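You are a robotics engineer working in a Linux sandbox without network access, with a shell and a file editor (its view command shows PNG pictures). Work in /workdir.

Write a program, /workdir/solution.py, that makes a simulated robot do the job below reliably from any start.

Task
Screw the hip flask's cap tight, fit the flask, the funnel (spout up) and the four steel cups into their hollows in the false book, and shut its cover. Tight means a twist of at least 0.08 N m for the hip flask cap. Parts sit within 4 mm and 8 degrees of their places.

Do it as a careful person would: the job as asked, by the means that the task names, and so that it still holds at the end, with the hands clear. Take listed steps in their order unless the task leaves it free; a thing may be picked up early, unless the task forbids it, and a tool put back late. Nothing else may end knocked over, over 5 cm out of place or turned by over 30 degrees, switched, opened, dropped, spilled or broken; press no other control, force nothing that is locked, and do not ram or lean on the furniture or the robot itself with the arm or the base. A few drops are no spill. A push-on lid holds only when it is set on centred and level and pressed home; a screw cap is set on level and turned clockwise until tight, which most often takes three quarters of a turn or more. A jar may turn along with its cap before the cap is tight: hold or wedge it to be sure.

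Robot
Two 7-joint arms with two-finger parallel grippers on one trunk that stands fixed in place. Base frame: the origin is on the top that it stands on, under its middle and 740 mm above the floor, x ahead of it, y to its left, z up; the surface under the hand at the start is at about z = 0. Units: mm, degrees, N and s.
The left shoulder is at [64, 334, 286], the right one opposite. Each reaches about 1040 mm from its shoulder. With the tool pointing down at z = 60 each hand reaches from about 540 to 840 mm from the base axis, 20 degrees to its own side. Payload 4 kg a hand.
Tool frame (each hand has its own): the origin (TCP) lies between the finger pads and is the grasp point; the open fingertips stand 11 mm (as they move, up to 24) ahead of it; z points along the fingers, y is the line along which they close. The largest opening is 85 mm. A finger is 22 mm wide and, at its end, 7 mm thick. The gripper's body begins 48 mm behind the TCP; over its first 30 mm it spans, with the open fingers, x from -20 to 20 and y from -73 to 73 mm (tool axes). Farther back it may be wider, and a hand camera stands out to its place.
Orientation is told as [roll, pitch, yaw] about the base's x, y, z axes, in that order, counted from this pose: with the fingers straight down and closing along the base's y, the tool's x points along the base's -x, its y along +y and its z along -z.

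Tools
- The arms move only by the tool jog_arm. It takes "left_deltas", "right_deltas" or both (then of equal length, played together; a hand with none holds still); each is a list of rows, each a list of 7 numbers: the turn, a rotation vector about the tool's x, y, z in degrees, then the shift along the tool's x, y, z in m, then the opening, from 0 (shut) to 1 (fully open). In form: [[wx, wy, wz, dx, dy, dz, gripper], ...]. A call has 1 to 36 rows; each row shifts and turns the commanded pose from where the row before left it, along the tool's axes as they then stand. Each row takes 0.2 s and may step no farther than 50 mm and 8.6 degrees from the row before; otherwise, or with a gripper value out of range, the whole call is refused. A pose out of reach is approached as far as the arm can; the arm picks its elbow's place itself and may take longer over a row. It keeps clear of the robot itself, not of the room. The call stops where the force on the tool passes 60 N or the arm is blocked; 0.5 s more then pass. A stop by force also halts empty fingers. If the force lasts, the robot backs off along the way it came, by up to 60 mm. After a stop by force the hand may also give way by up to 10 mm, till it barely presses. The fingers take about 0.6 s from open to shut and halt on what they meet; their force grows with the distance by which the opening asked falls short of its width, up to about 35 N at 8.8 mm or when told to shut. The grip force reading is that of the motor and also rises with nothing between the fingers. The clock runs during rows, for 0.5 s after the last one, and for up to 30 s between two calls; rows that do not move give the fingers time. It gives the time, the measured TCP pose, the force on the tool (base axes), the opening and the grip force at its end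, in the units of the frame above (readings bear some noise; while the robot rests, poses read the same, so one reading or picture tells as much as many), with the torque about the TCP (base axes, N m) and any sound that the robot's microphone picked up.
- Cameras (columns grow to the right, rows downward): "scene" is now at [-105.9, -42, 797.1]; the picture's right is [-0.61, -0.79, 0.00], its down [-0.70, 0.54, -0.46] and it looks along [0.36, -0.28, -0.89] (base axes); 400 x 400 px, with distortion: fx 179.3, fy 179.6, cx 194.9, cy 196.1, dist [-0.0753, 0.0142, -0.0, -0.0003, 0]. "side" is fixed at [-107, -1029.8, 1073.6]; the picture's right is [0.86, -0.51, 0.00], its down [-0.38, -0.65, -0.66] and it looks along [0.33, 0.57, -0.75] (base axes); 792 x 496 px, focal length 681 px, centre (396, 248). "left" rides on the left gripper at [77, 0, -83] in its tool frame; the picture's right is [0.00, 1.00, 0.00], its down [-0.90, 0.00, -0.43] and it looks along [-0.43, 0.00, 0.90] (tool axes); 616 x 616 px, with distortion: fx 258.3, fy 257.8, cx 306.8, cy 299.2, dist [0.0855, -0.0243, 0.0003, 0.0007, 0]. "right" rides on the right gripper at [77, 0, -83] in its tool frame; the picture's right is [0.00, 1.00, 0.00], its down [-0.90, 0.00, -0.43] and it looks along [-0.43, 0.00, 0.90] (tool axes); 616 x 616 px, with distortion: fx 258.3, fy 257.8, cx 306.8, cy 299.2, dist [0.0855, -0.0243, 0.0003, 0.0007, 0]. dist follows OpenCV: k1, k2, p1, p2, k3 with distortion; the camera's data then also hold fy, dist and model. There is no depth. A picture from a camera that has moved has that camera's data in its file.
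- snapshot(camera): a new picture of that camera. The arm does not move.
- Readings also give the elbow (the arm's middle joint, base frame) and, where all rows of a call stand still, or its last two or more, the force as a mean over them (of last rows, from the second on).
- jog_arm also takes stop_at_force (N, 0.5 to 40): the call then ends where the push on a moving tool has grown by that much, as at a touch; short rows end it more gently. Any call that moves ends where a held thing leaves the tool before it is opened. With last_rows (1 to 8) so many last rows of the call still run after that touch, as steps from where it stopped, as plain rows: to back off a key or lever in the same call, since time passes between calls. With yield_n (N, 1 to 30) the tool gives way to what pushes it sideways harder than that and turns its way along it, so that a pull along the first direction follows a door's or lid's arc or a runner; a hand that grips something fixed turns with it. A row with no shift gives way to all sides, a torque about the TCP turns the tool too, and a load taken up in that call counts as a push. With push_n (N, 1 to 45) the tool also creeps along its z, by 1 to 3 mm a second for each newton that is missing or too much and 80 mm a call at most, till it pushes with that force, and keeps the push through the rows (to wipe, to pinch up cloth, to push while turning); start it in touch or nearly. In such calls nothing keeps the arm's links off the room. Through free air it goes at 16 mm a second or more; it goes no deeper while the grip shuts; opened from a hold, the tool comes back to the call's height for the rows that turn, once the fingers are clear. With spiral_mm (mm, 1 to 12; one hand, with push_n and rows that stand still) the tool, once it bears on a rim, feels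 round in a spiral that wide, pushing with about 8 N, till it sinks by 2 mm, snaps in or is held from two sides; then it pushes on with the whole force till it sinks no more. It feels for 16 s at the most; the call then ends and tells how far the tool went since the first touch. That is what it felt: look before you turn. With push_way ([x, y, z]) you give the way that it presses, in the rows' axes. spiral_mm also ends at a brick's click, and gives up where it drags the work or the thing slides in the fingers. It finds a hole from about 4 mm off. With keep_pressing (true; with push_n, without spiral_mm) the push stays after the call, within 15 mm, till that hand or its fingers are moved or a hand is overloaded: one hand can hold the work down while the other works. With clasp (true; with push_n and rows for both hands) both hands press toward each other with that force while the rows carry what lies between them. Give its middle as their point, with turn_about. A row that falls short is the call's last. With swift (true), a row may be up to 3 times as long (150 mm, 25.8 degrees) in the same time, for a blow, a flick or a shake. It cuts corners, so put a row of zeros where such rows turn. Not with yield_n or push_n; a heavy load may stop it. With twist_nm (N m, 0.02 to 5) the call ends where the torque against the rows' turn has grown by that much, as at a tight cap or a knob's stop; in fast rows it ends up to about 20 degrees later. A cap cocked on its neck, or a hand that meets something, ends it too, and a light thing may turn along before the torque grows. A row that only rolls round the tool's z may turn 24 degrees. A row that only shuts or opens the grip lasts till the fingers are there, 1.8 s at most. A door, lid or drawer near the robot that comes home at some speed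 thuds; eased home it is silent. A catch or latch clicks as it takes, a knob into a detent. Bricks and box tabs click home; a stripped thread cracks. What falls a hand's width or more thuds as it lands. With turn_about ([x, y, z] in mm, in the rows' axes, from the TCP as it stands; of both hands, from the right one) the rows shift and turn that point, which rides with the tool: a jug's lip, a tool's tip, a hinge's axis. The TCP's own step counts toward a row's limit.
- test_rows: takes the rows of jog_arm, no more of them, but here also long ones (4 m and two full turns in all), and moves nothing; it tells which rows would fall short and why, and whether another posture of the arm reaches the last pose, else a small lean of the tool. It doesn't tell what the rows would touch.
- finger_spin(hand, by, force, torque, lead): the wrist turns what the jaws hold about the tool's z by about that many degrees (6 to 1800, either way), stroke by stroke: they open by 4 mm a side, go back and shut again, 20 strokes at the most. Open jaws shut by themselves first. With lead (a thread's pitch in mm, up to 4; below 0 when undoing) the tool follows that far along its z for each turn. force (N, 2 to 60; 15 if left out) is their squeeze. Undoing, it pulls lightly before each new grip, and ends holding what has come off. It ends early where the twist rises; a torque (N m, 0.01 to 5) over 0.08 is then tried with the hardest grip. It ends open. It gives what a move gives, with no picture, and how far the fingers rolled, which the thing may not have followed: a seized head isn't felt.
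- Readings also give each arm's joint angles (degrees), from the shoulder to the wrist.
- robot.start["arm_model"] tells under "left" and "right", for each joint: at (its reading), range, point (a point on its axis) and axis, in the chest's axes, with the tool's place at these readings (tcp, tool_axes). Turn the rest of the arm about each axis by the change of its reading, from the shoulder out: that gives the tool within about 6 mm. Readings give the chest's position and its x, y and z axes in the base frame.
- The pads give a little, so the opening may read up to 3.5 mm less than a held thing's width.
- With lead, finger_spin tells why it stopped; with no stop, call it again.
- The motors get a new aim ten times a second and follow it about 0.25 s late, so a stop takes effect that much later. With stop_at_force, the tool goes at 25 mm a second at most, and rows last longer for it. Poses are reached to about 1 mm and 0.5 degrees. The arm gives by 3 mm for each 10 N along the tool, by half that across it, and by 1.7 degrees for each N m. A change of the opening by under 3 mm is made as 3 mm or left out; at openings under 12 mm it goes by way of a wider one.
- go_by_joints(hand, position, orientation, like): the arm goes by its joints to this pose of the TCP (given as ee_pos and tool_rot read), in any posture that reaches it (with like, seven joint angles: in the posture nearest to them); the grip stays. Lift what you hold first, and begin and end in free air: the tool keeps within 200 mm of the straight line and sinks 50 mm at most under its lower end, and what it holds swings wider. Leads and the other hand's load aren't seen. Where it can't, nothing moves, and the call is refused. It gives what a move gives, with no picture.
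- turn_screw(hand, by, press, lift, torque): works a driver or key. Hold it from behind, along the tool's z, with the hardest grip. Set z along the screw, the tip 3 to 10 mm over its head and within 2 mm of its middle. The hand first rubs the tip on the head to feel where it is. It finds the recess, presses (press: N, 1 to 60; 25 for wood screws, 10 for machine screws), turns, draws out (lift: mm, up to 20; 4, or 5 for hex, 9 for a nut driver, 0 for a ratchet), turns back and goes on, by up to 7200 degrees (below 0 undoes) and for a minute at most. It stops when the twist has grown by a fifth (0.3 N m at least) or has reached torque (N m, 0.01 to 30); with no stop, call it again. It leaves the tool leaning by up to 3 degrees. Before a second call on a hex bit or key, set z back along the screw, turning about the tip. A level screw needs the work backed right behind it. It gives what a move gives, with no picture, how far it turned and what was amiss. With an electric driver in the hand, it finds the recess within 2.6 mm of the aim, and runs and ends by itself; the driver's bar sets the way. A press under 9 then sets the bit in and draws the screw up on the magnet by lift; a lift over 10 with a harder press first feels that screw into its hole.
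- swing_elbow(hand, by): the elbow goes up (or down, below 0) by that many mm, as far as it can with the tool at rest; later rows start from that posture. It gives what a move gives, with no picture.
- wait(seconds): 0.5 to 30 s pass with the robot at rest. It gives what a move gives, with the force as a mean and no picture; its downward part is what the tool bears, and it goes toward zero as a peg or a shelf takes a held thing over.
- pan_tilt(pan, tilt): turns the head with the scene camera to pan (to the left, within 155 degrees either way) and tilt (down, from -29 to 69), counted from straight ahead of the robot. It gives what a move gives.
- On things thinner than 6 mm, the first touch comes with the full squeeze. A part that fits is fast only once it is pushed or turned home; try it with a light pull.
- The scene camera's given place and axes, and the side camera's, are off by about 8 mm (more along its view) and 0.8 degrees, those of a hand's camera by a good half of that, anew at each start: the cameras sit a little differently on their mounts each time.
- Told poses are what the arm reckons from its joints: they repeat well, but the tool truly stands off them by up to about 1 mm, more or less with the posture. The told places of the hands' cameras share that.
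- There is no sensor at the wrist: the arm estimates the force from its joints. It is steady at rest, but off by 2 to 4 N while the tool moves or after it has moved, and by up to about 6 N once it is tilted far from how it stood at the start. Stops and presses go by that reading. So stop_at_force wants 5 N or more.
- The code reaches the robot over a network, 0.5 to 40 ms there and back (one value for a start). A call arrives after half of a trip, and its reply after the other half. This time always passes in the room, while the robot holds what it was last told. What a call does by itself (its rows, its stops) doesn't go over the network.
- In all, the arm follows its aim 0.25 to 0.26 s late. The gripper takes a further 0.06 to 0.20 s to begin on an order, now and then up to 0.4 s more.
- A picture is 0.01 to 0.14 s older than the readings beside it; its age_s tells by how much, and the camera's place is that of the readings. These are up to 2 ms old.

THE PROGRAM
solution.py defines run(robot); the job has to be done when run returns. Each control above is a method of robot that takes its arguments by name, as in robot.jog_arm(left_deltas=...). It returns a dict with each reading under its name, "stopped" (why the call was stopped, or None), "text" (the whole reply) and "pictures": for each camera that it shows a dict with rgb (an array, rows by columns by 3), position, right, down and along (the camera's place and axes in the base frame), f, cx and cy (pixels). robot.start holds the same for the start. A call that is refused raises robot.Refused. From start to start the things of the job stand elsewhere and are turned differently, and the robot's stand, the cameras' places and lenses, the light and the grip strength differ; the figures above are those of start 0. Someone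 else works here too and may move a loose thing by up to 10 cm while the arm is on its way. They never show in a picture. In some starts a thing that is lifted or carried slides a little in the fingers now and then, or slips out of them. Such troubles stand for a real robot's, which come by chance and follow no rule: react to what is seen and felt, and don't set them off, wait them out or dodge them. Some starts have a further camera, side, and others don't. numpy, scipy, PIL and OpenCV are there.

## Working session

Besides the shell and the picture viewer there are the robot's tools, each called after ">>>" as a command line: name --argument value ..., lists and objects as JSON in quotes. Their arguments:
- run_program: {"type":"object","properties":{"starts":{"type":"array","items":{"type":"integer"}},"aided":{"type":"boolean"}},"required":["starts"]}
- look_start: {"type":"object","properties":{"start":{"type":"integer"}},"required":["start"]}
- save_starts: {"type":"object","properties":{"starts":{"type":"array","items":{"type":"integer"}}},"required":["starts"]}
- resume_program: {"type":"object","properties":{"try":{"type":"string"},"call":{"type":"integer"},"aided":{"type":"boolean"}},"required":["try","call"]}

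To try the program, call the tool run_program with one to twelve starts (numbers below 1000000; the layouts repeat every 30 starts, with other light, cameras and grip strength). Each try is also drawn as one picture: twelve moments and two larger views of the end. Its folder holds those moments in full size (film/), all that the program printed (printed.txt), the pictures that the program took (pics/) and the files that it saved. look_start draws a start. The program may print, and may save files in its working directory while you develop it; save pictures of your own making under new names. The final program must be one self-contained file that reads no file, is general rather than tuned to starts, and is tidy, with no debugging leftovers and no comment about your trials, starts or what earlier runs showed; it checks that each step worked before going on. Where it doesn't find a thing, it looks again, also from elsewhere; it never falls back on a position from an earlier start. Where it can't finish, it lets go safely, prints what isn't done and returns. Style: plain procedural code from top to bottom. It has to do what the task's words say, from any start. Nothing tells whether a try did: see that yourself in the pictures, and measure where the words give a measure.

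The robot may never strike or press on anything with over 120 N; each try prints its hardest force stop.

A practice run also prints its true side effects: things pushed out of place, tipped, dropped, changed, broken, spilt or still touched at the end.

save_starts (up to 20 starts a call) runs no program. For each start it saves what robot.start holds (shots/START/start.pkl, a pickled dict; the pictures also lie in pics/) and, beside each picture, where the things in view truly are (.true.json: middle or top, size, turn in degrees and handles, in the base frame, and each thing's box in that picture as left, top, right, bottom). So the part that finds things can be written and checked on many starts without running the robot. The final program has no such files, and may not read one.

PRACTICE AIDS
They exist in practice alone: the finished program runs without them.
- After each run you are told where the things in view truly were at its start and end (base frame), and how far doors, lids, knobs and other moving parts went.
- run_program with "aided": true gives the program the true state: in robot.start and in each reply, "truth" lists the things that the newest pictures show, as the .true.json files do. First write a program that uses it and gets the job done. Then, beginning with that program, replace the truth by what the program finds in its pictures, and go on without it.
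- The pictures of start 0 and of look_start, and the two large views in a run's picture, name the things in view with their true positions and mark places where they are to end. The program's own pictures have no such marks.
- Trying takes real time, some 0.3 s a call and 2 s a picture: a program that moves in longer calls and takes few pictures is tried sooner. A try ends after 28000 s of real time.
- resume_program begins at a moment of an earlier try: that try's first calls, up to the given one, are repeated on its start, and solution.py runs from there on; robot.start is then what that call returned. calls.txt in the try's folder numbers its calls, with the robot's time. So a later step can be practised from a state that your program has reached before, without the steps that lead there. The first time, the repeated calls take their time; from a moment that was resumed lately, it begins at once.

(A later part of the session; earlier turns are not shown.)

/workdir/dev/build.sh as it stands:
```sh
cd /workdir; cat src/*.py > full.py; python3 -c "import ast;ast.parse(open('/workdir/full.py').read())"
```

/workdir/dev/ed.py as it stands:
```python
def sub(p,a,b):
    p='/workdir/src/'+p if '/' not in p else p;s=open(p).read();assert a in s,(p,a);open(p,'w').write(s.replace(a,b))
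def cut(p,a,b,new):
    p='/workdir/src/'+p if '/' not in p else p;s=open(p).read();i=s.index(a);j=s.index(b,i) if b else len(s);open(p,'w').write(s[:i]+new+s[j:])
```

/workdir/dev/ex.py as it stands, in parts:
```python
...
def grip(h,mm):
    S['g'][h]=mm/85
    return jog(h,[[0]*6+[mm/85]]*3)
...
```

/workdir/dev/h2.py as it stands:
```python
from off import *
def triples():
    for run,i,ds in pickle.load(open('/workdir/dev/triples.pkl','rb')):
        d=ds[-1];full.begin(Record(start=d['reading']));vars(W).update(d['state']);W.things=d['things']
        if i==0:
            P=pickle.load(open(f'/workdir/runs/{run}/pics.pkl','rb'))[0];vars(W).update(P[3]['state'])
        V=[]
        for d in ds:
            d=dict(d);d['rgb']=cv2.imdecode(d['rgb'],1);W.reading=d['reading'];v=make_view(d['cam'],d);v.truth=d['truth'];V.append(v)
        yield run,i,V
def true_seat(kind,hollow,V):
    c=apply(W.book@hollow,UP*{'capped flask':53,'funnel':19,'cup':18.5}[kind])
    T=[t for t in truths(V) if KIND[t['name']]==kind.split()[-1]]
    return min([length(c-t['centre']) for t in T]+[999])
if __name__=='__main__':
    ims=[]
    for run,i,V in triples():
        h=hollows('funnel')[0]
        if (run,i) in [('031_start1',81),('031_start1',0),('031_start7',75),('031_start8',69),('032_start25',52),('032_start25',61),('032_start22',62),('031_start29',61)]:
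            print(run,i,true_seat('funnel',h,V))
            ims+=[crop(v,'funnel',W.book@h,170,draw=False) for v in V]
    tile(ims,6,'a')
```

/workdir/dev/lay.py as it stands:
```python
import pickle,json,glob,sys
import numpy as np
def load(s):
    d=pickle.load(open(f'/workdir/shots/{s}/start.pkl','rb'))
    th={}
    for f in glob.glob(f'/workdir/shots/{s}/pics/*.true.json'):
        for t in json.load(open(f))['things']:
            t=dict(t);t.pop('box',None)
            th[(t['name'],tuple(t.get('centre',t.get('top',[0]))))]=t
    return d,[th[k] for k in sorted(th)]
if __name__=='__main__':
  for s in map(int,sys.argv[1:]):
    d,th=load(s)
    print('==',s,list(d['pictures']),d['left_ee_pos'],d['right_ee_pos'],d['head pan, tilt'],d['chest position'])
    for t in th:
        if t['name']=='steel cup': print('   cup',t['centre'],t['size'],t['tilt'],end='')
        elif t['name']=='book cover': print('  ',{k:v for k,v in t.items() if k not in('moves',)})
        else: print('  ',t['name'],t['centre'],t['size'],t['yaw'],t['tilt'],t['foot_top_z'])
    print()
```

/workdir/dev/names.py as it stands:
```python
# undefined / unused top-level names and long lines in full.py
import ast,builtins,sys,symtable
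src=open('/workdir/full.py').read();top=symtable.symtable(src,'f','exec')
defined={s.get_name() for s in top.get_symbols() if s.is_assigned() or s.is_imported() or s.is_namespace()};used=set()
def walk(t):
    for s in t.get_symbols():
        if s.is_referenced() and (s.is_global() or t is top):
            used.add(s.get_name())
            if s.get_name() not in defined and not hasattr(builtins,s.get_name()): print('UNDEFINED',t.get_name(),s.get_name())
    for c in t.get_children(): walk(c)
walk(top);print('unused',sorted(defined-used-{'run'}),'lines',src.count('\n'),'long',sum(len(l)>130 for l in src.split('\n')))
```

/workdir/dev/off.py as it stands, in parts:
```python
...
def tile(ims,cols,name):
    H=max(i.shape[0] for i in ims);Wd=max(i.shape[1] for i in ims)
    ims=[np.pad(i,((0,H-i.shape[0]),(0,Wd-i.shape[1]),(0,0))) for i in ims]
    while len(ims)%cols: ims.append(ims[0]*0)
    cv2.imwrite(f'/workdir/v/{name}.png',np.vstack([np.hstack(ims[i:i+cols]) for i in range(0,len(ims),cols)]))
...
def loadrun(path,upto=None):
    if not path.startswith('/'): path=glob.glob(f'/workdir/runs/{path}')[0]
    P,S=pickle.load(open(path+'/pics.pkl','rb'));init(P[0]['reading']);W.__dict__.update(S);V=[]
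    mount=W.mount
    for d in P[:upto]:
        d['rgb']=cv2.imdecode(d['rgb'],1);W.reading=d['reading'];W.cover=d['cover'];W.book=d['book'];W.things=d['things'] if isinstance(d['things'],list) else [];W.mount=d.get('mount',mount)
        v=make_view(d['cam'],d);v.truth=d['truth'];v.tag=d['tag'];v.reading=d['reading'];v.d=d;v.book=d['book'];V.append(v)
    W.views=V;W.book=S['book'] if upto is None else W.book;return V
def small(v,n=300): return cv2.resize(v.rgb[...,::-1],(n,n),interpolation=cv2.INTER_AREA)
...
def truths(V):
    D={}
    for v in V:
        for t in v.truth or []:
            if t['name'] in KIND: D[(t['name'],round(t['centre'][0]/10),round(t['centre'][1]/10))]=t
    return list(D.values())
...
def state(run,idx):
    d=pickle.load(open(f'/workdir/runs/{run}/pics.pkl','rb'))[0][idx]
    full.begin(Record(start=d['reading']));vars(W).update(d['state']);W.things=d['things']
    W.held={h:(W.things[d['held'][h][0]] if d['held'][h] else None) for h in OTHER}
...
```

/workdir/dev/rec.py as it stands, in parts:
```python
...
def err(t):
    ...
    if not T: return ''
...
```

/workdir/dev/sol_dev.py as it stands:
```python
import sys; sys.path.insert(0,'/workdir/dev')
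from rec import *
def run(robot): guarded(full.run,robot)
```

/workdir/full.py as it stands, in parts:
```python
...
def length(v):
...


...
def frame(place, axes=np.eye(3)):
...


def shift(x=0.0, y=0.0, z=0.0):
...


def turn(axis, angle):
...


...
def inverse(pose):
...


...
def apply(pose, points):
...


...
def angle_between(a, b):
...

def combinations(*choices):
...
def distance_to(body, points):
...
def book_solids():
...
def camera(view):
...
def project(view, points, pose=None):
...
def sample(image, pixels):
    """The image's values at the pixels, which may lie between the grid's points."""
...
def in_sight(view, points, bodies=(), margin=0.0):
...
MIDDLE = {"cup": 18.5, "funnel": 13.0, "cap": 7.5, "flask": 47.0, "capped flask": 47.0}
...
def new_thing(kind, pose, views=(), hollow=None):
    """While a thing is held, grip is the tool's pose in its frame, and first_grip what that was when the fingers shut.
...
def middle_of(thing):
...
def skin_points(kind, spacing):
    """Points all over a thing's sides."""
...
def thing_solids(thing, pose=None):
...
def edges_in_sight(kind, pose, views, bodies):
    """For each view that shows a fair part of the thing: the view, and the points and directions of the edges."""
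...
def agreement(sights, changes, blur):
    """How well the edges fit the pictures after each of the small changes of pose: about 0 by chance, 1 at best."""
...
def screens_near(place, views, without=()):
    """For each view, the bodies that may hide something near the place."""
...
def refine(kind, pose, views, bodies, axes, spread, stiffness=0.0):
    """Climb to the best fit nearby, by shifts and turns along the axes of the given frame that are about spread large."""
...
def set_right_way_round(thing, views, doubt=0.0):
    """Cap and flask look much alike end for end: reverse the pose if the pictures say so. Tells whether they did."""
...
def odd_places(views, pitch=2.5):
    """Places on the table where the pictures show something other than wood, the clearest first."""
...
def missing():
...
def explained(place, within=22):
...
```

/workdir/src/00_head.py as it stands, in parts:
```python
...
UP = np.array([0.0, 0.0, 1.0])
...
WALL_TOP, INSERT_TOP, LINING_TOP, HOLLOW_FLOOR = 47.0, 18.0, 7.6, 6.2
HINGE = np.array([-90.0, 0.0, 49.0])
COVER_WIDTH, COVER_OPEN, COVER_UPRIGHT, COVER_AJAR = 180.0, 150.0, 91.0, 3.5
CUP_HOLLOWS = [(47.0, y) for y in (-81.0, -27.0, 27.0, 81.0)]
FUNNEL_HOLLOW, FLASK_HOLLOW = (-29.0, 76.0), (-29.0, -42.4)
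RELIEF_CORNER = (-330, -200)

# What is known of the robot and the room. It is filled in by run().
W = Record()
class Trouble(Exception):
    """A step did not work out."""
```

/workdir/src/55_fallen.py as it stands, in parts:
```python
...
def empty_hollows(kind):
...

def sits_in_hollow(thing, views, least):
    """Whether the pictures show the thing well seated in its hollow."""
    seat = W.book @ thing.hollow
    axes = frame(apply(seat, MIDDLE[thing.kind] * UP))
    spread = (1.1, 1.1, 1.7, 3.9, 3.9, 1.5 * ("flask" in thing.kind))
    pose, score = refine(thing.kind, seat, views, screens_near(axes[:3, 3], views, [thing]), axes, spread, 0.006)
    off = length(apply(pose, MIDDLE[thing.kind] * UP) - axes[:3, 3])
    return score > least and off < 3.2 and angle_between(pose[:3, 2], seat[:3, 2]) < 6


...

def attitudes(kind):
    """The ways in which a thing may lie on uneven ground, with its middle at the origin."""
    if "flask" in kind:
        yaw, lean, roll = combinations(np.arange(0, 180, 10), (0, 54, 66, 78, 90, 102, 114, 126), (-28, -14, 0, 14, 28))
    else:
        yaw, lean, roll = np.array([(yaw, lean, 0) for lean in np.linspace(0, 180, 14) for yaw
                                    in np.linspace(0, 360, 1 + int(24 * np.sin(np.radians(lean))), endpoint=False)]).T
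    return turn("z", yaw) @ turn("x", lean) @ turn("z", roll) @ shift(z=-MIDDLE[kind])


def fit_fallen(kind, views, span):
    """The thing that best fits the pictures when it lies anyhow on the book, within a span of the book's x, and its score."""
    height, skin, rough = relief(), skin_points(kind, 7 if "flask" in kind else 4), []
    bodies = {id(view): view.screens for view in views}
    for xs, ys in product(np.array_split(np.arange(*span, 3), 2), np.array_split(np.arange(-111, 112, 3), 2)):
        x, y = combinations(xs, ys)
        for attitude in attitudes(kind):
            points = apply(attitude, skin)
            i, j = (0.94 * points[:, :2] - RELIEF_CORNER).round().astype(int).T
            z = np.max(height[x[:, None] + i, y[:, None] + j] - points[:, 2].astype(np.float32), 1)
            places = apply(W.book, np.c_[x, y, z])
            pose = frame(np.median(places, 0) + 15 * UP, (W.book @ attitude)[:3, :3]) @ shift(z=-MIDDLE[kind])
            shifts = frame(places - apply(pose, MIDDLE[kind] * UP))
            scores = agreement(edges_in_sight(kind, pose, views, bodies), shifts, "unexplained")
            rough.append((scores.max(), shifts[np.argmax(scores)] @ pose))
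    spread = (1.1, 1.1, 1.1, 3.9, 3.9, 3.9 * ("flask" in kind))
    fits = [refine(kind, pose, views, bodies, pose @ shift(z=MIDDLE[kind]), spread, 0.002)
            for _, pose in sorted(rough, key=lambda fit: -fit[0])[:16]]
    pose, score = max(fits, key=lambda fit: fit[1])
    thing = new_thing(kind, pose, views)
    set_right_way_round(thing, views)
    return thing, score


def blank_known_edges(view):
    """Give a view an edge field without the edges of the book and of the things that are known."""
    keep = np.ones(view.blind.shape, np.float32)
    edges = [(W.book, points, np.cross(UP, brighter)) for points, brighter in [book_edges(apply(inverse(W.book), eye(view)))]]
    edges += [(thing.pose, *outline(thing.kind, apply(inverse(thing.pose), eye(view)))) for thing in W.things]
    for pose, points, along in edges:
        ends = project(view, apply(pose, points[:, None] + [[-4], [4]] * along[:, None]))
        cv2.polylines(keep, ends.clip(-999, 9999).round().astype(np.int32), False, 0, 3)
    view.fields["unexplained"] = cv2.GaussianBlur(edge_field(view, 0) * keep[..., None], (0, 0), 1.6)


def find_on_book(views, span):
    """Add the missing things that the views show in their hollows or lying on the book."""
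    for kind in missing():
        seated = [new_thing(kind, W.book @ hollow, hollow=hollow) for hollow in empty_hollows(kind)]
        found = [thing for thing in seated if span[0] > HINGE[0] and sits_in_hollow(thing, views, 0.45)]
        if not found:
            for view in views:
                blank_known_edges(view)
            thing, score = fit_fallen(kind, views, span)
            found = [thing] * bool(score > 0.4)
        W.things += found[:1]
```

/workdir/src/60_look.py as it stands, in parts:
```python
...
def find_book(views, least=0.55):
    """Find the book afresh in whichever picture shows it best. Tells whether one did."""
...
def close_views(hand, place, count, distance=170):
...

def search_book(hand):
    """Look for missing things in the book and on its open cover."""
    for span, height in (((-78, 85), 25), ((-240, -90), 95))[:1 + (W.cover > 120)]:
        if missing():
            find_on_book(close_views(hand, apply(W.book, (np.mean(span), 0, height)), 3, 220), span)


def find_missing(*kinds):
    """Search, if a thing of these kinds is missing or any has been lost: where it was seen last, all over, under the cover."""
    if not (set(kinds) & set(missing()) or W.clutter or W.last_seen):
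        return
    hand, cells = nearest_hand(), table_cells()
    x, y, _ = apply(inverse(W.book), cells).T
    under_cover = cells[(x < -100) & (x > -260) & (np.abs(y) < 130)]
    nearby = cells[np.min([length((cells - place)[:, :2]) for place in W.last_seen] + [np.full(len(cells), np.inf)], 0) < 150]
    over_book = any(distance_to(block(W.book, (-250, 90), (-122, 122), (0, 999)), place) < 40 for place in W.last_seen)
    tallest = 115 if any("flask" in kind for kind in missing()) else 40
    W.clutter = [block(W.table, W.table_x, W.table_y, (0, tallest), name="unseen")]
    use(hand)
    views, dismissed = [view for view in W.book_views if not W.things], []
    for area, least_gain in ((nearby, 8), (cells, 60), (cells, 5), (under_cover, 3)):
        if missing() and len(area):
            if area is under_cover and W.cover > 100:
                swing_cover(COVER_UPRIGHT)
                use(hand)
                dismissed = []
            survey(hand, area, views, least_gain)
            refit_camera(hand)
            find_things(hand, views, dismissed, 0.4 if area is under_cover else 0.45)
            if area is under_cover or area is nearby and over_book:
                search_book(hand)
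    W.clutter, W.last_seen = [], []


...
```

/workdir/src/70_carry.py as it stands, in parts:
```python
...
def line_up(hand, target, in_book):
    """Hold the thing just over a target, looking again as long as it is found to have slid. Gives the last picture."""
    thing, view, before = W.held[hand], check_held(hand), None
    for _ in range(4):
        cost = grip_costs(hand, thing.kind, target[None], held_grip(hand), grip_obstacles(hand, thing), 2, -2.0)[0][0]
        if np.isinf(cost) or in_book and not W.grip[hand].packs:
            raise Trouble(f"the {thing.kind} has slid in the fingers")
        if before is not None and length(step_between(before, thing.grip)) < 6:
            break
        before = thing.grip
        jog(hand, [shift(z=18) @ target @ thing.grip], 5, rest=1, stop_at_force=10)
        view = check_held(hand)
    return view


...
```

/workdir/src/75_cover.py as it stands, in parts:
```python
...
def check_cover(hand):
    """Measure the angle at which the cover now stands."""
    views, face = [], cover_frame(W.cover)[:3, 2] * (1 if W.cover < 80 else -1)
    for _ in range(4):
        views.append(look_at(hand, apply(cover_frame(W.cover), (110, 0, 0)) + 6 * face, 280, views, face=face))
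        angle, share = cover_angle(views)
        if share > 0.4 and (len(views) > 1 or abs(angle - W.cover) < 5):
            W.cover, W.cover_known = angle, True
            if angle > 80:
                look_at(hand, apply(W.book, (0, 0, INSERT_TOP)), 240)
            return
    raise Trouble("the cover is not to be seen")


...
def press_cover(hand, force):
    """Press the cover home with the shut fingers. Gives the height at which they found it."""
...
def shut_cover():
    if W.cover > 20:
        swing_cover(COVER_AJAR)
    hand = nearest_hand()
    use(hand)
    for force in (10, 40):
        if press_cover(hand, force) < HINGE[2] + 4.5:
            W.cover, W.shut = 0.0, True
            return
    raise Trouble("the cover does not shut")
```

```bash
cd /workdir && cat dev/ed.py && python - <<'E'
import sys; sys.path.insert(0,'dev')
from ed import *
f='src/55_fallen.py'
s=open(f).read()
a=s.index('def sits_in_hollow'); b=s.index('def attitudes')
s=s[:a]+'''def has_its_colour(kind, pose, views, bodies):
    """Whether the pictures show steel or leather where the thing's middle would be, not yellow lining, paper or wood."""
    points = apply(pose, MIDDLE[kind] * UP) + np.stack(combinations(*[(-6, 0, 6)] * 3), -1)
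    colours = np.vstack([sample(view.colour, project(view, points))[in_sight(view, points, bodies[id(view)])] for view in views])
    return len(colours) > 0 and np.median(colours @ (0, 1, -("flask" in kind))) < 0.45


def sits_in_hollow(thing, views, least):
    """Whether the pictures show the thing well seated in its hollow."""
    seat = W.book @ thing.hollow
    axes = frame(apply(seat, MIDDLE[thing.kind] * UP))
    bodies, spread = screens_near(axes[:3, 3], views, [thing]), (1.1, 1.1, 1.7, 3.9, 3.9, 1.5 * ("flask" in thing.kind))
    pose, score = refine(thing.kind, seat, views, bodies, axes, spread, 0.006)
    off = length(apply(pose, MIDDLE[thing.kind] * UP) - axes[:3, 3])
    level = angle_between(pose[:3, 2], seat[:3, 2]) < 6
    return score > least and off < 3.2 and level and has_its_colour(thing.kind, pose, views, bodies)


def relief(place, reach):
    """The height of the book, its cover and the things, for each mm of the book's frame within reach of a place in it."""
    corner = np.array([place[0] - reach, place[1] - reach, 0])
    x, y = np.mgrid[:2 * reach, :2 * reach] + corner[:2, None, None]
    sunk = (np.abs(x - FLASK_HOLLOW[0]) < np.where(y < 6, 30, 12)) & (np.abs(y + 31) < 60)
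    for (a, b), radius in [(FUNNEL_HOLLOW, 20.4)] + [(hollow, 16.2) for hollow in CUP_HOLLOWS]:
        sunk |= np.hypot(x - a, y - b) < radius
    out, slope = HINGE[0] - x, np.radians(180 - W.cover)
    on_cover = (out > 0) & (out < COVER_WIDTH * np.cos(slope)) & (np.abs(y) < 122) & (W.cover > 120)
    height = np.select([sunk, (np.abs(x) < 78) & (np.abs(y) < 111), (np.abs(x + 2) < 89) & (np.abs(y) < 119), on_cover],
                       [HOLLOW_FLOOR, INSERT_TOP, WALL_TOP, HINGE[2] + 2.5 + out * np.tan(slope)])
    for thing in W.things:
        points = apply(inverse(W.book) @ thing.pose, skin_points(thing.kind, 1.0)) - corner
        points = points[np.all((points[:, :2] > 0) & (points[:, :2] < height.shape), 1) & (thing.grip is None)]
        np.maximum.at(height, tuple(points[:, :2].astype(int).T), points[:, 2])
    return height.astype(np.float32)


'''+s[b:]
a=s.index('def fit_fallen'); b=s.index('def blank_known_edges')
s=s[:a]+'''def rough_falls(kind, views, place, bodies):
    """For each attitude, the best (score, pose) of a thing that lies on whatever is there, near a place in the book's frame."""
    height, skin = relief(place, 120), skin_points(kind, 7 if "flask" in kind else 4)
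    x, y = combinations(*[np.arange(-42, 43, 3)] * 2)
    for attitude in attitudes(kind):
        points = apply(attitude, skin)
        i, j = (0.94 * points[:, :2] + 120).round().astype(int).T
        z = np.max(height[x[:, None] + i, y[:, None] + j] - points[:, 2].astype(np.float32), 1)
        places = apply(W.book, np.c_[x + place[0], y + place[1], z])
        pose = frame(np.median(places, 0) + 15 * UP, (W.book @ attitude)[:3, :3]) @ shift(z=-MIDDLE[kind])
        shifts = frame(places - apply(pose, MIDDLE[kind] * UP))
        scores = agreement(edges_in_sight(kind, pose, views, bodies), shifts, "unexplained")
        yield scores.max(), shifts[np.argmax(scores)] @ pose


def fit_fallen(kind, views, places):
    """The thing that best fits the pictures when it lies anyhow near one of the places in the book's frame, and its score."""
    bodies = {id(view): view.screens for view in views}
    for view in views:
        blank_known_edges(view)
    rough = sorted((fit for place in places for fit in rough_falls(kind, views, place, bodies)), key=lambda fit: -fit[0])
    likely = [pose for _, pose in rough[:300] if has_its_colour(kind, pose, views, bodies)][:20]
    spread = (1.1, 1.1, 1.1, 3.9, 3.9, 3.9 * ("flask" in kind))
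    fits = [refine(kind, pose, views, bodies, pose @ shift(z=MIDDLE[kind]), spread, 0.002) for pose in likely]
    pose, score = max(fits, key=lambda fit: fit[1], default=(rough[0][1], 0.0))
    thing = new_thing(kind, pose, views)
    set_right_way_round(thing, views)
    return thing, score


'''+s[b:]
a=s.index('def find_on_book')
s=s[:a]+'''def find_fallen(views, places):
    """Add the missing things that the views show in their hollows, or lying askew near places in the book's frame."""
    for kind in missing():
        seated = [new_thing(kind, W.book @ hollow, hollow=hollow) for hollow in empty_hollows(kind)]
        found = [thing for thing in seated if sits_in_hollow(thing, views, 0.42)]
        if not found:
            thing, score = fit_fallen(kind, views, places)
            found = [thing] * bool(score > (0.4 if "flask" in kind else 0.45))
        W.things += found[:1]


'''
open(f,'w').write(s)
sub('src/00_head.py','RELIEF_CORNER = (-330, -200)\n','')
E
cat > dev/h5.py <<'E'
from h2 import *
from rec import err
IN=list(product((-38,42),(-76,0,76)));CO=list(product((-205,-125),(-76,0,76)))
for run,i,V in triples():
    if not run.startswith('032') or i==0 or (len(sys.argv)>1 and run[-2:] not in sys.argv[1:]): continue
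    if run.endswith('20') and i>41: continue
    W.truth=V[-1].truth
    c=np.mean([apply(inverse(W.book),apply(camera(v),(0,0,250))) for v in V],0)
    for kind in set(missing()):
        t0=time.time();t,s=full.fit_fallen.__closure__ and full.fit_fallen(kind,V,CO if c[0]<-90 else IN)
        print(run,i,'cover' if c[0]<-90 else 'in',kind,f'{s:.2f}',np.int32(apply(inverse(W.book),middle_of(t))),err(t),f'{time.time()-t0:.0f}s',flush=True)
E
sh dev/build.sh; cd dev; (python h5.py 17 25 > /tmp/a.txt 2>&1 &) ; python h5.py 22 20; sleep 20; cat /tmp/a.txt; rm -f log.txt
```

```text
def sub(p,a,b):
    p='/workdir/src/'+p if '/' not in p else p;s=open(p).read();assert a in s,(p,a);open(p,'w').write(s.replace(a,b))
def cut(p,a,b,new):
    p='/workdir/src/'+p if '/' not in p else p;s=open(p).read();i=s.index(a);j=s.index(b,i) if b else len(s);open(p,'w').write(s[:i]+new+s[j:])
032_start20 36 in capped flask 0.25 [-83  73  98] err[240.1 -86.3  68.6] tilt 1/58 99s
032_start20 39 cover capped flask 0.32 [-207   97  181] err[340.9 -16.3 148.9] tilt 53/58 77s
032_start22 42 in capped flask 0.53 [-30 -48  23] err[ 0.3 -0.4  1.2] tilt 97/97 96s
032_start22 62 in funnel 0.72 [50 31 31] err[-0.4 -0.8  0.2] tilt 0/0 26s
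032_start22 72 in cup 0.64 [-4 36 34] err[-0.5 -0.9  0.3] tilt 82/82 19s
032_start22 96 in cup 0.75 [-64 -58  70] err[ 8.2 -0.4 26. ] tilt 158/20 17s
032_start22 127 in cup 0.31 [ 54 -77  41] err[-32.3  40.   17.8] tilt 164/0 17s
032_start22 130 cover cup 0.48 [-140  -97  100] err[ 49.7 183.   66.7] tilt 86/82 16s
032_start22 140 in cup 0.35 [68 73 62] err[ -5.8 -83.4  28.1] tilt 120/82 16s
032_start22 147 in cup 0.46 [-33  70  43] err[ -2.1 -39.    9.4] tilt 153/82 16s
032_start22 155 in cup 0.57 [21  4 33] err[-0.2 -0.1 -0.3] tilt 81/82 17s
032_start22 165 in cup 0.68 [50 73 30] err[-0.4 -0.5 -1.2] tilt 103/104 17s
032_start22 175 in cup 0.43 [-45  87  56] err[ 16.6 -47.7  22.3] tilt 95/82 18s
032_start22 183 in cup 0.45 [-75  86  62] err[ 42.1 -31.9  28.4] tilt 104/82 18s
032_start17 35 in capped flask 0.45 [ 8 11 29] err[ 0.6 -1.4  1.5] tilt 89/90 103s
032_start17 49 in funnel 0.65 [31 37 31] err[0.1 1.  0.8] tilt 0/0 22s
032_start17 58 in cup 0.55 [ 43 -10  34] err[-0.5  0.1  0.5] tilt 83/82 15s
032_start17 73 in cup 0.65 [-8 84 33] err[ 1.2 -0.2 -0.3] tilt 79/82 15s
032_start17 90 in cup 0.61 [45 78 54] err[ 0.2 -0.9  1.1] tilt 48/48 15s
032_start25 34 in capped flask 0.64 [  4 -46  27] err[ 0.1 -0.5 -0.7] tilt 90/90 92s
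032_start25 52 in funnel 0.61 [-45 -91  35] err[-0.1 -0.3 -0.3] tilt 17/17 25s
032_start25 61 in funnel 0.65 [-45 -91  36] err[ 0.1 -0.1 -0.1] tilt 17/17 25s
032_start25 76 in cup 0.65 [-34 -58  46] err[ 0.1  0.2 -0.1] tilt 55/55 18s
032_start25 94 in cup 0.65 [-23  37  36] err[-0.5 -1.3  0.1] tilt 4/0 17s
032_start25 111 in cup 0.61 [15 74 33] err[ 0.2 -1.2 -0.1] tilt 84/82 17s
032_start25 134 in cup 0.60 [45 27 52] err[-0.   0.8  0.3] tilt 34/31 16s
032_start25 137 cover cup 0.43 [-223  -91  152] err[ 220.5 -155.   128.8] tilt 82/0 17s
032_start25 164 in cup 0.40 [42 31 62] err[-0.4 -4.4 10.3] tilt 119/31 17s
```

```bash
cd /workdir && python - <<'E'
import sys; sys.path.insert(0,'dev')
from ed import *
f='55_fallen.py'
cut(f,'def rough_falls','def fit_fallen','''def rough_falls(kind, views, place, bodies):
    """For each attitude, the best (score, pose) of a thing that lies on whatever is there, near a place in the book's frame.

    A pose counts the less, the farther one of its halves is from bearing on anything.
    """
    height, skin = relief(place, 120), skin_points(kind, 7 if "flask" in kind else 4)
    x, y = combinations(*[np.arange(-42, 43, 3)] * 2)
    for attitude in attitudes(kind):
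        points = apply(attitude, skin)
        i, j = (0.94 * points[:, :2] + 120).round().astype(int).T
        borne = height[i[:, None] + x, j[:, None] + y] - points[:, 2:].astype(np.float32)
        z = np.array([borne[points @ side > -4].max(0) for side in turn("z", np.arange(0, 360, 60))[:, :3, 0]])
        places = apply(W.book, np.c_[x + place[0], y + place[1], z.max(0)])
        pose = frame(np.median(places, 0) + 15 * UP, (W.book @ attitude)[:3, :3]) @ shift(z=-MIDDLE[kind])
        shifts = frame(places - apply(pose, MIDDLE[kind] * UP))
        scores = agreement(edges_in_sight(kind, pose, views, bodies), shifts, "unexplained")
        scores -= np.maximum(np.ptp(z, axis=0) - 6, 0) / 100
        yield scores.max(), shifts[np.argmax(scores)] @ pose


''')
sub(f,'(0.4 if "flask" in kind else 0.45)','(0.38 if "flask" in kind else 0.5)')
E
sh dev/build.sh; cd dev; (python h5.py 17 25 > /tmp/a.txt 2>&1 &) ; python h5.py 22; sleep 150; cat /tmp/a.txt; rm -f log.txt
```

```text
032_start22 42 in capped flask 0.52 [-30 -48  23] err[ 0.2 -0.4  1.1] tilt 97/97 102s
032_start22 62 in funnel 0.72 [50 31 31] err[-0.4 -0.8  0.2] tilt 0/0 26s
032_start22 72 in cup 0.64 [-4 36 34] err[-0.5 -0.9  0.3] tilt 82/82 21s
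032_start22 96 in cup 0.63 [-58 -63  44] err[0.4 0.4 0. ] tilt 19/20 20s
032_start22 127 in cup 0.34 [56 20 34] err[ 15.3 -45.8  10.8] tilt 133/0 19s
032_start22 130 cover cup 0.48 [-140  -97  100] err[ 49.7 183.   66.7] tilt 86/82 18s
032_start22 140 in cup 0.51 [-55  37  33] err[-0.8  0.3 -0.6] tilt 82/82 18s
032_start22 147 in cup 0.46 [-33  70  43] err[ -2.1 -39.    9.4] tilt 153/82 19s
032_start22 155 in cup 0.57 [21  4 33] err[-0.2 -0.1 -0.3] tilt 81/82 19s
032_start22 165 in cup 0.68 [50 73 30] err[-0.4 -0.5 -1.2] tilt 103/104 19s
032_start22 175 in cup 0.39 [-22  75  53] err[ -9.5 -48.7  19.1] tilt 155/82 19s
032_start22 183 in cup 0.45 [-75  86  62] err[ 42.1 -31.9  28.4] tilt 104/82 19s
032_start17 35 in capped flask 0.45 [ 8 11 29] err[ 0.6 -1.4  1.5] tilt 89/90 113s
032_start17 49 in funnel 0.65 [31 37 31] err[0.1 1.  0.8] tilt 0/0 26s
032_start17 58 in cup 0.55 [ 43 -10  34] err[-0.5  0.1  0.5] tilt 83/82 21s
032_start17 73 in cup 0.65 [-8 84 33] err[ 1.2 -0.2 -0.3] tilt 79/82 19s
032_start17 90 in cup 0.61 [45 78 54] err[ 0.2 -0.9  1.1] tilt 48/48 19s
032_start25 34 in capped flask 0.64 [  4 -46  27] err[ 0.1 -0.5 -0.7] tilt 90/90 98s
032_start25 52 in funnel 0.61 [-45 -91  35] err[-0.1 -0.3 -0.3] tilt 17/17 24s
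032_start25 61 in funnel 0.65 [-45 -91  36] err[ 0.1 -0.1 -0.1] tilt 17/17 23s
032_start25 76 in cup 0.65 [-34 -58  46] err[ 0.1  0.2 -0.1] tilt 55/55 18s
032_start25 94 in cup 0.65 [-23  37  36] err[-0.5 -1.3  0.1] tilt 4/0 17s
032_start25 111 in cup 0.61 [15 74 33] err[ 0.2 -1.2 -0.1] tilt 84/82 17s
032_start25 134 in cup 0.60 [45 27 52] err[-0.   0.8  0.3] tilt 34/31 17s
032_start25 137 cover cup 0.43 [-223  -91  152] err[ 220.5 -155.   128.8] tilt 82/0 17s
032_start25 164 in cup 0.40 [42 31 62] err[-0.4 -4.4 10.3] tilt 119/31 17s
```

```bash
cd /workdir/dev && python - <<'E'
from off import *
V=loadrun('032_start20',42);state('032_start20',36)
print([(i,v.tag[-2]) for i,v in enumerate(V)][26:])
U=[v for v in V[28:36] if 'survey' in v.tag]
for U in (U,U+V[36:39]):
    P=odd_places(U);print(len(U),[np.int32(apply(inverse(W.book),p)[:2]).tolist() for p in P if not explained(p)][:10])
print([(t['name'],np.int32(apply(inverse(W.book),t['centre'])),t['tilt']) for t in truths(V[36:39])])
tile([small(v,400) for v in U][-6:],3,'a')
E
```

```text
[(26, 'check_held'), (27, 'survey'), (28, 'survey'), (29, 'survey'), (30, 'survey'), (31, 'survey'), (32, 'look_at'), (33, 'look_at'), (34, 'look_at'), (35, 'look_at'), (36, 'look_at'), (37, 'look_at'), (38, 'look_at'), (39, 'look_at'), (40, 'look_at'), (41, 'look_at')]
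4 [[22, -202], [31, -428], [35, -146], [-91, -131], [-110, -122], [83, -136], [-190, -105], [-221, 36], [187, -157], [-192, 17]]
7 [[24, -203], [31, -428], [30, -148], [-91, -131], [-110, -122], [195, 317], [83, -136], [227, -162], [-190, -105], [-221, 36]]
[('hip flask', array([  29, -157,   36], dtype=int32), 58), ('small steel funnel', array([234,  36,  19], dtype=int32), 0), ('steel cup', array([166, 259,  18], dtype=int32), 0), ('steel cup', array([101, 289,  18], dtype=int32), 0), ('steel cup', array([226, -68,  18], dtype=int32), 0), ('steel cup', array([ 120, -178,   18], dtype=int32), 0), ('hip flask cap', array([  29, -114,   63], dtype=int32), 58)]
```

View /workdir/v/a.png

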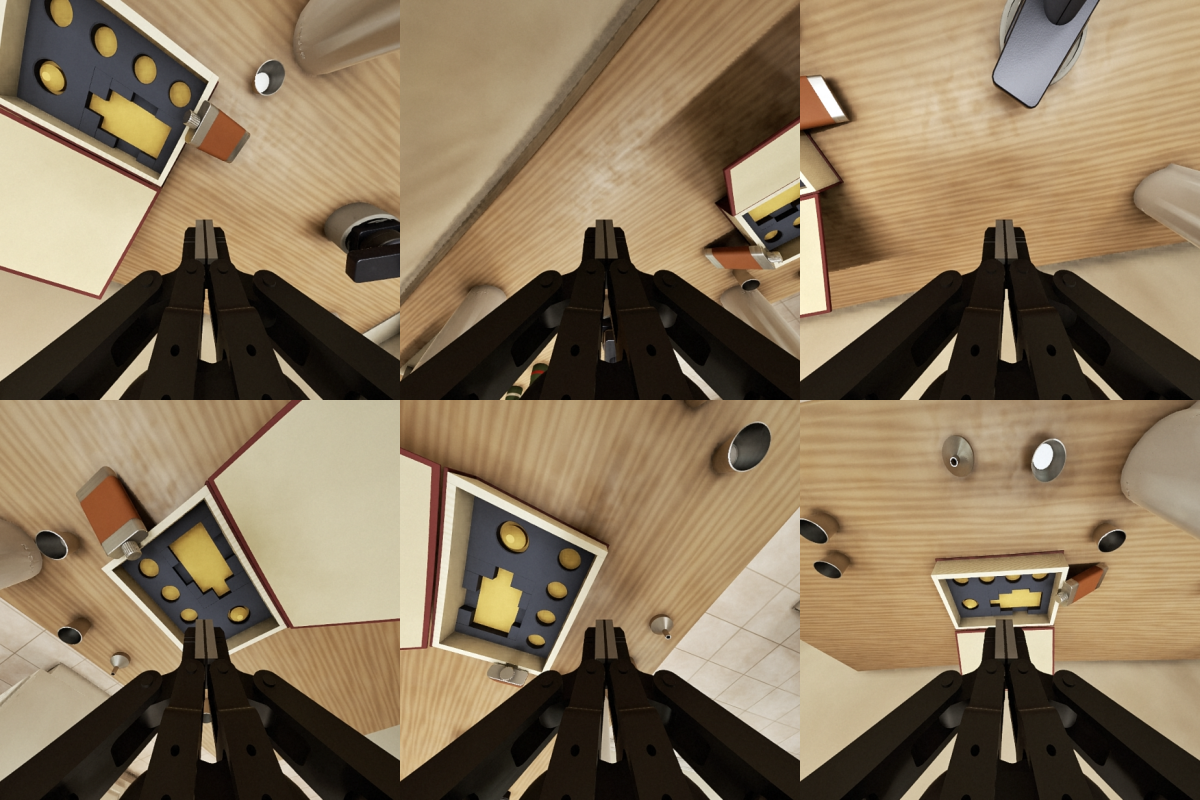

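```bash
cd /workdir && python - <<'E'
import sys; sys.path.insert(0,'dev')
from ed import *
f='60_look.py'
cut(f,'def search_book','def find_missing','''def search_fallen(hand, views):
    """Look for missing things that lie in the book, lean on it or on one another, or lie on the open cover."""
    supports = book_solids()[:4] + [body for thing in W.things for body in thing_solids(thing)]
    odd = [place for place in odd_places(views)[:12]
           if not explained(place) and min(distance_to(body, place) for body in supports) < 95]
    areas = [list(product((-38, 42), (-76, 0, 76), (25,)))] + [[apply(inverse(W.book), place + 20 * UP)] for place in odd[:2]]
    for places in areas + [list(product((-205, -125), (-76, 0, 76), (95,)))] * (W.cover > 120):
        if missing():
            find_fallen(close_views(hand, apply(W.book, np.mean(places, 0)), 3, 220), places)


''')
sub(f,'search_book(hand)','search_fallen(hand, views)')
sub('70_carry.py','''        jog(hand, [shift(z=18) @ target @ thing.grip], 5, rest=1, stop_at_force=10)
''','''        if jog(hand, [shift(z=18) @ target @ thing.grip], 5, rest=1, stop_at_force=10) and in_book:
            W.grip[hand].packs = False
            raise Trouble(f"the {thing.kind} meets something over its hollow")
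''')
sub('75_cover.py','''            return
    raise Trouble("the cover is not to be seen")''','''            return
    if find_book(views) or W.cover > 20:
        raise Trouble("the cover is not to be seen")
    W.cover_known = True''')
sub('75_cover.py','''        if press_cover(hand, force) < HINGE[2] + 4.5:
            W.cover, W.shut = 0.0, True
            return
''','''        gap = press_cover(hand, force) - HINGE[2] - 2
        if gap < 2.5:
            W.cover, W.shut = 0.0, True
            return
        if gap > 12:
            break
''')
E
grep -n "def the" -A10 src/*.py; grep -h "FORCE" runs/031*/log.txt | awk '{print $1,$2,$5}' | wc -l; cat src/80_cap.py
```

```text
src/80_cap.py:3:def the(kind):
src/80_cap.py-4-    """The handiest thing of a kind that is not packed yet."""
src/80_cap.py-5-    loose = [thing for thing in W.things if thing.kind == kind and thing.hollow is None]
src/80_cap.py-6-    if not loose:
src/80_cap.py-7-        raise Trouble(f"a {kind} is nowhere to be seen")
src/80_cap.py-8-    return min(loose, key=lambda thing: min([way[0] for way in ways_to_take(thing)], default=np.inf)) if loose[1:] else loose[0]
src/80_cap.py-9-
src/80_cap.py-10-
src/80_cap.py-11-def ready_cap(cap):
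src/80_cap.py-12-    """Move the cap, if need be, to where a hand can take it from straight above. Gives that hand."""
src/80_cap.py-13-    empty_hands(but=cap)
64
# ---------------------------------------------------------------- the cap

def the(kind):
    """The handiest thing of a kind that is not packed yet."""
    loose = [thing for thing in W.things if thing.kind == kind and thing.hollow is None]
    if not loose:
        raise Trouble(f"a {kind} is nowhere to be seen")
    return min(loose, key=lambda thing: min([way[0] for way in ways_to_take(thing)], default=np.inf)) if loose[1:] else loose[0]


def ready_cap(cap):
    """Move the cap, if need be, to where a hand can take it from straight above. Gives that hand."""
    empty_hands(but=cap)
    for _ in range(8):
        square = [min([way[:2] for way in ways_to_take(cap) if way[2].packs], default=(np.inf,)) for _ in cover_choices()]
        if square[0][0] < 25:
            return square[0][1]
        if square[1][0] < 20:
            swing_cover(other_cover_angle())
            continue
        onward = [(0, hand, grips_for("cap")[0]) for hand in sorted(W.calibrated)]
        plan = min([plan_relay(cap, [(cost + toll, *rest) for cost, *rest in ways_to_take(cap)], onward, 2)
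                    for toll in cover_choices()], key=lambda plan: plan.cost)
        if np.isinf(plan.cost) and np.isfinite(square[0][0]):
            return square[0][1]
        make_move(cap, plan)
    raise Trouble("there is no way to take the cap")


def turning_poses(hand, axis, tool):
    """The tool's pose turned clockwise about the z axis of a frame, from one end of the wrist's roll to the other."""
    poses = axis @ turn("z", np.arange(0, 360, 8)) @ inverse(axis) @ tool
    roll = solve(hand, poses)[:, 5]
    return poses[np.argsort(roll)][np.abs(np.sort(roll)) < 155]


def rest_of_turn(hand, poses):
    return poses[np.argmin(length(step_between(W.aim[hand], poses))):]


def room_to_turn(hand, place, bodies):
    """The clearance of a hand that turns the cap of a flask standing at a place; below 0 if it is out of reach."""
    poses = turning_poses(hand, frame(place), frame(place + CAP_SEAT * UP) @ grips_for("cap")[0].pose)[::3]
    joints = solve(hand, np.vstack([poses, shift(z=75) @ poses]))
    return clearance(hand, joints, 30, bodies).min() if in_range(joints).all() and strain(joints).min() < 0.7 else -1.0


def stand_flask(hand, flask):
    """Stand the flask, unless it already stands so, where the hand can turn above it and it can turn along."""
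    bodies = grip_obstacles(hand, flask)
    free = min(distance_to(body, flask.pose[:3, 3] + z * UP) for body in bodies for z in (3, 35, 90))
    if flask.grip is None and flask.pose[2, 2] > 0.99 and free > 33 and room_to_turn(hand, flask.pose[:3, 3], bodies) > 10:
        return
    spots = np.array([spot for spot in free_spots(flask, 70) if room_to_turn(hand, spot, bodies) > 20])
    if not len(spots):
        raise Trouble("there is no room to cap the flask")
    spots = spots[np.argsort(length(spots - flask.pose[:3, 3]))[:30]]
    carry(flask, (frame(spots)[:, None] @ turn("z", np.arange(0, 180, 20))).reshape(-1, 4, 4))


def flask_below(flask, view, reach):
    """The pose of the standing flask in a picture taken from over its neck, however it is turned."""
    place = flask.pose[:3, 3] * (1, 1, 0)
    pose, score = fit_resting("flask", 0, place, [view], screens_near(place, [view], [flask]), reach)
    if score < 0.28:
        lose(flask, "does not stand where it did")
    return min(spun("flask", pose), key=lambda like: length(step_between(flask.pose, like)))


def set_cap_on(hand, flask, cap):
    """Fetch the cap and set it level on the neck, with the wrist wound back."""
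    if cap.grip is None:
        ways = [way for way in ways_to_take(cap) if way[2].packs and way[1] == hand]
        if not ways:
            raise Trouble("the cap cannot be taken from above")
        take(hand, cap, *min(ways, key=lambda way: way[0])[2:4])
    over = frame(apply(flask.pose, (NECK_TOP + 35) * UP))
    travel(hand, solve(hand, turning_poses(hand, over, over @ cap.first_grip)[0]))
    spin = turn("z", np.degrees(np.arctan2(cap.pose[1, 0], cap.pose[0, 0])))
    for height in (10, 3):
        flask.pose = flask_below(flask, check_held(hand), 9)
        if not W.grip[hand].packs:
            raise Trouble("the cap has slid in the fingers")
        settle(hand, frame(apply(flask.pose, (NECK_TOP + height) * UP)) @ spin @ cap.grip)
    jog(hand, [shift(z=-12) @ W.aim[hand]], 1.5, stop_at_force=7)


def start_cap():
    """Set the cap on the standing flask and give it its first turn. It has caught if the flask can be lifted by it."""
    find_missing("flask", "cap")
    flask, cap = the("flask"), the("cap")
    hand = ready_cap(cap)
    stand_flask(hand, flask)
    set_cap_on(hand, flask, cap)
    move(hand, rest_of_turn(hand, turning_poses(hand, frame(cap.pose[:3, 3]), W.aim[hand])), push_n=6)
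    W.aim[hand] = tool_pose(hand)
    flask.pose = flask_below(flask, look(hand), 6)
    hanging = inverse(tool_pose(hand)) @ flask.pose
    move(hand, shift(z=[3, 10, 30, 60]) @ W.aim[hand] @ turn("z", [0, 0, 0, -30]), 10, rest=1)
    view = look(hand)
    bodies = screens_near(flask.pose[:3, 3], [view], [flask, cap])
    left_behind, lifted = (refine("flask", pose, [view], bodies, pose, (1.5, 1.5, 1.5, 0, 0, 4))[1]
                           for pose in (flask.pose, view.tool @ hanging))
    if lifted < left_behind:
        raise Trouble("the cap has not caught on the thread")
    W.things = [thing for thing in W.things if thing is not cap]
    W.parts = ["capped flask"] + PARTS[2:]
    flask.kind, flask.pose = "capped flask", view.tool @ hanging
    note_grip(hand, flask, grips_for(flask.kind)[0], inverse(hanging))


def meeting(hand, flask):
    """Where to hold the flask by its cap, as low as can be, for the other hand to grip its body: the pose and that grip."""
    helper, spots = OTHER[hand], table_cells(50, 0)
    spots = spots[(inland(spots) > 110) & (length((spots - W.shoulder[helper])[:, :2]) < 1020)]
    heights, yaws = combinations((12, 35, 70, 110, 160), np.arange(0, 360, 15))
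    poses = (frame(spots)[:, None] @ shift(z=heights) @ turn("z", yaws)).reshape(-1, 4, 4)
    joints = solve(hand, poses @ flask.grip)
    poses = poses[in_range(joints) & (joints[:, 5] < 30) & (strain(joints) < 0.7)]
    holds = [new_grip(past(height, depth, tilt), tilt, width, yaw)
             for tilt, height in ((90, 45), (75, 38), (-90, 50), (-75, 50), (-60, 50)) for depth, width, yaw in ((5, 20, 0), (14, 58, 90))]
    bodies = {side: obstacles(side, [flask], other_arm=False) for side in OTHER}
    costs, postures = map(np.array, zip(*[grip_costs(helper, flask.kind, poses, hold, bodies[helper], 24) for hold in holds]))
    costs += poses[:, 2, 3] / 12 + length(poses[:, :3, 3] - flask.pose[:3, 3]) / 100
    found = []
    for i, j in zip(*np.unravel_index(np.argsort(costs, None)[:min(np.isfinite(costs).sum(), 400)], costs.shape)):
        turning = solve(hand, poses[j] @ turn("z", -np.arange(0, 121, 20)) @ flask.grip)
        room = min(clearance(hand, turning, 18, arm_solids(helper, postures[i, j])[:7]).min(),
                   clearance(hand, turning, 18, bodies[hand], load_spheres(flask)).min())
        if room > 8:
            found.append((costs[i, j] + 100 / room, poses[j], holds[i]))
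        if len(found) == 20:
            break
    if not found:
        raise Trouble("there is no place where both hands reach the flask")
    return min(found, key=lambda choice: choice[0])[1:]


def hold_body(hand, flask):
    """Bring the flask, which hangs by its cap from the hand, between the fingers of the other hand."""
    helper = OTHER[hand]
    pose, hold = meeting(hand, flask)
    W.shunned.append((helper, pose @ hold.pose))
    travel(hand, solve(hand, pose @ flask.grip))
    check_held(hand)
    settle(hand, pose @ flask.grip)
    set_opening(helper, hold.width + 24)
    travel(helper, follow(helper, pose @ hold.pose @ shift(z=[0, -BACK_OFF]))[0][1])
    move(helper, [pose @ hold.pose], 6, rest=1, stop_at_force=12)
    settle(helper, pose @ hold.pose)
    if abs(set_opening(helper, hold.width - 10) - hold.width) > 4.5:
        let_go(helper, hold.width + 24)
        raise Trouble("the other hand has not got hold of the flask")
    return hold


def hand_over(hand, grip):
    """Note that what a hand held is now borne by the other one."""
    thing, W.held[hand] = W.held[hand], None
    note_grip(OTHER[hand], thing, grip, inverse(thing.pose) @ tool_pose(OTHER[hand]))


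def tighten_cap():
    """Hold the flask's body in one hand and turn the cap with the other till the wrist feels that it is tight."""
    find_missing("capped flask")
    flask = the("capped flask")
    by_cap = grips_for(flask.kind)[0]
    hand = next((hand for hand in OTHER if W.held[hand] is flask and W.grip[hand].width == by_cap.width), None)
    if hand is None:
        hand = nearest_hand()
        stand_flask(hand, flask)
        take(hand, flask, by_cap, min(spun(flask.kind, flask.pose), key=lambda pose: abs(solve(hand, pose @ by_cap.pose)[5])))
    helper, hold = OTHER[hand], hold_body(hand, flask)
    poses = turning_poses(hand, flask.pose, W.aim[hand])
    clear = clearance(hand, solve(hand, poses), 30, obstacles(hand, other_arm=False) + arm_solids(helper)[:7]) > 4
    runs = np.cumsum(~clear)
    poses = poses[clear & (runs == runs[-len(rest_of_turn(hand, poses))])]
    hand_over(hand, hold)
    turned, stroke = 0, rest_of_turn(hand, poses)
    while turned < 450:
        move(hand, shift(z=-PITCH * (turned + 8 * np.arange(len(stroke))).clip(0, 450) / 360) @ stroke)
        turned, stroke = turned + 8 * (len(stroke) - 1), poses
        if turned < 450:
            stroke = poses[-(470 - turned) // 8 - 1:]
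            set_opening(hand, 30)
            move(hand, shift(z=-PITCH * turned / 360) @ stroke[::-1])
            set_opening(hand, 0)
    for torque in (0.2, 0.2, 0.15, 0.15, 0.1):
        why = take_reading(hand, W.robot.finger_spin(hand=hand, by=120, force=30, torque=torque, lead=PITCH))
        W.aim[hand], W.opening[hand] = tool_pose(hand), W.reading[hand + "_width"]
        if why and "torque asked for" in why:
            break
    else:
        raise Trouble("the cap does not get tight")
    if abs(W.reading[helper + "_width"] - hold.width) > 4.5:
        lose(flask, "has slipped out of the fingers")
    W.tight = True
    settle(hand, shift(z=-PITCH * 1.2) @ rest_of_turn(hand, poses)[0])
    if abs(set_opening(hand, 0) - by_cap.width) > 4.5:
        raise Trouble("the cap is not between the fingers")
    hand_over(helper, by_cap)
    let_go(helper, hold.width + 24)
    check_held(hand)
```

```bash
cd /workdir && sh dev/build.sh && python dev/names.py | tail -5; cp dev/sol_dev.py solution.py; df -h /workdir | tail -1
```

```text
unused [] lines 2275 long 16
/dev/vda        252G  4.5G   77G   6% /
```

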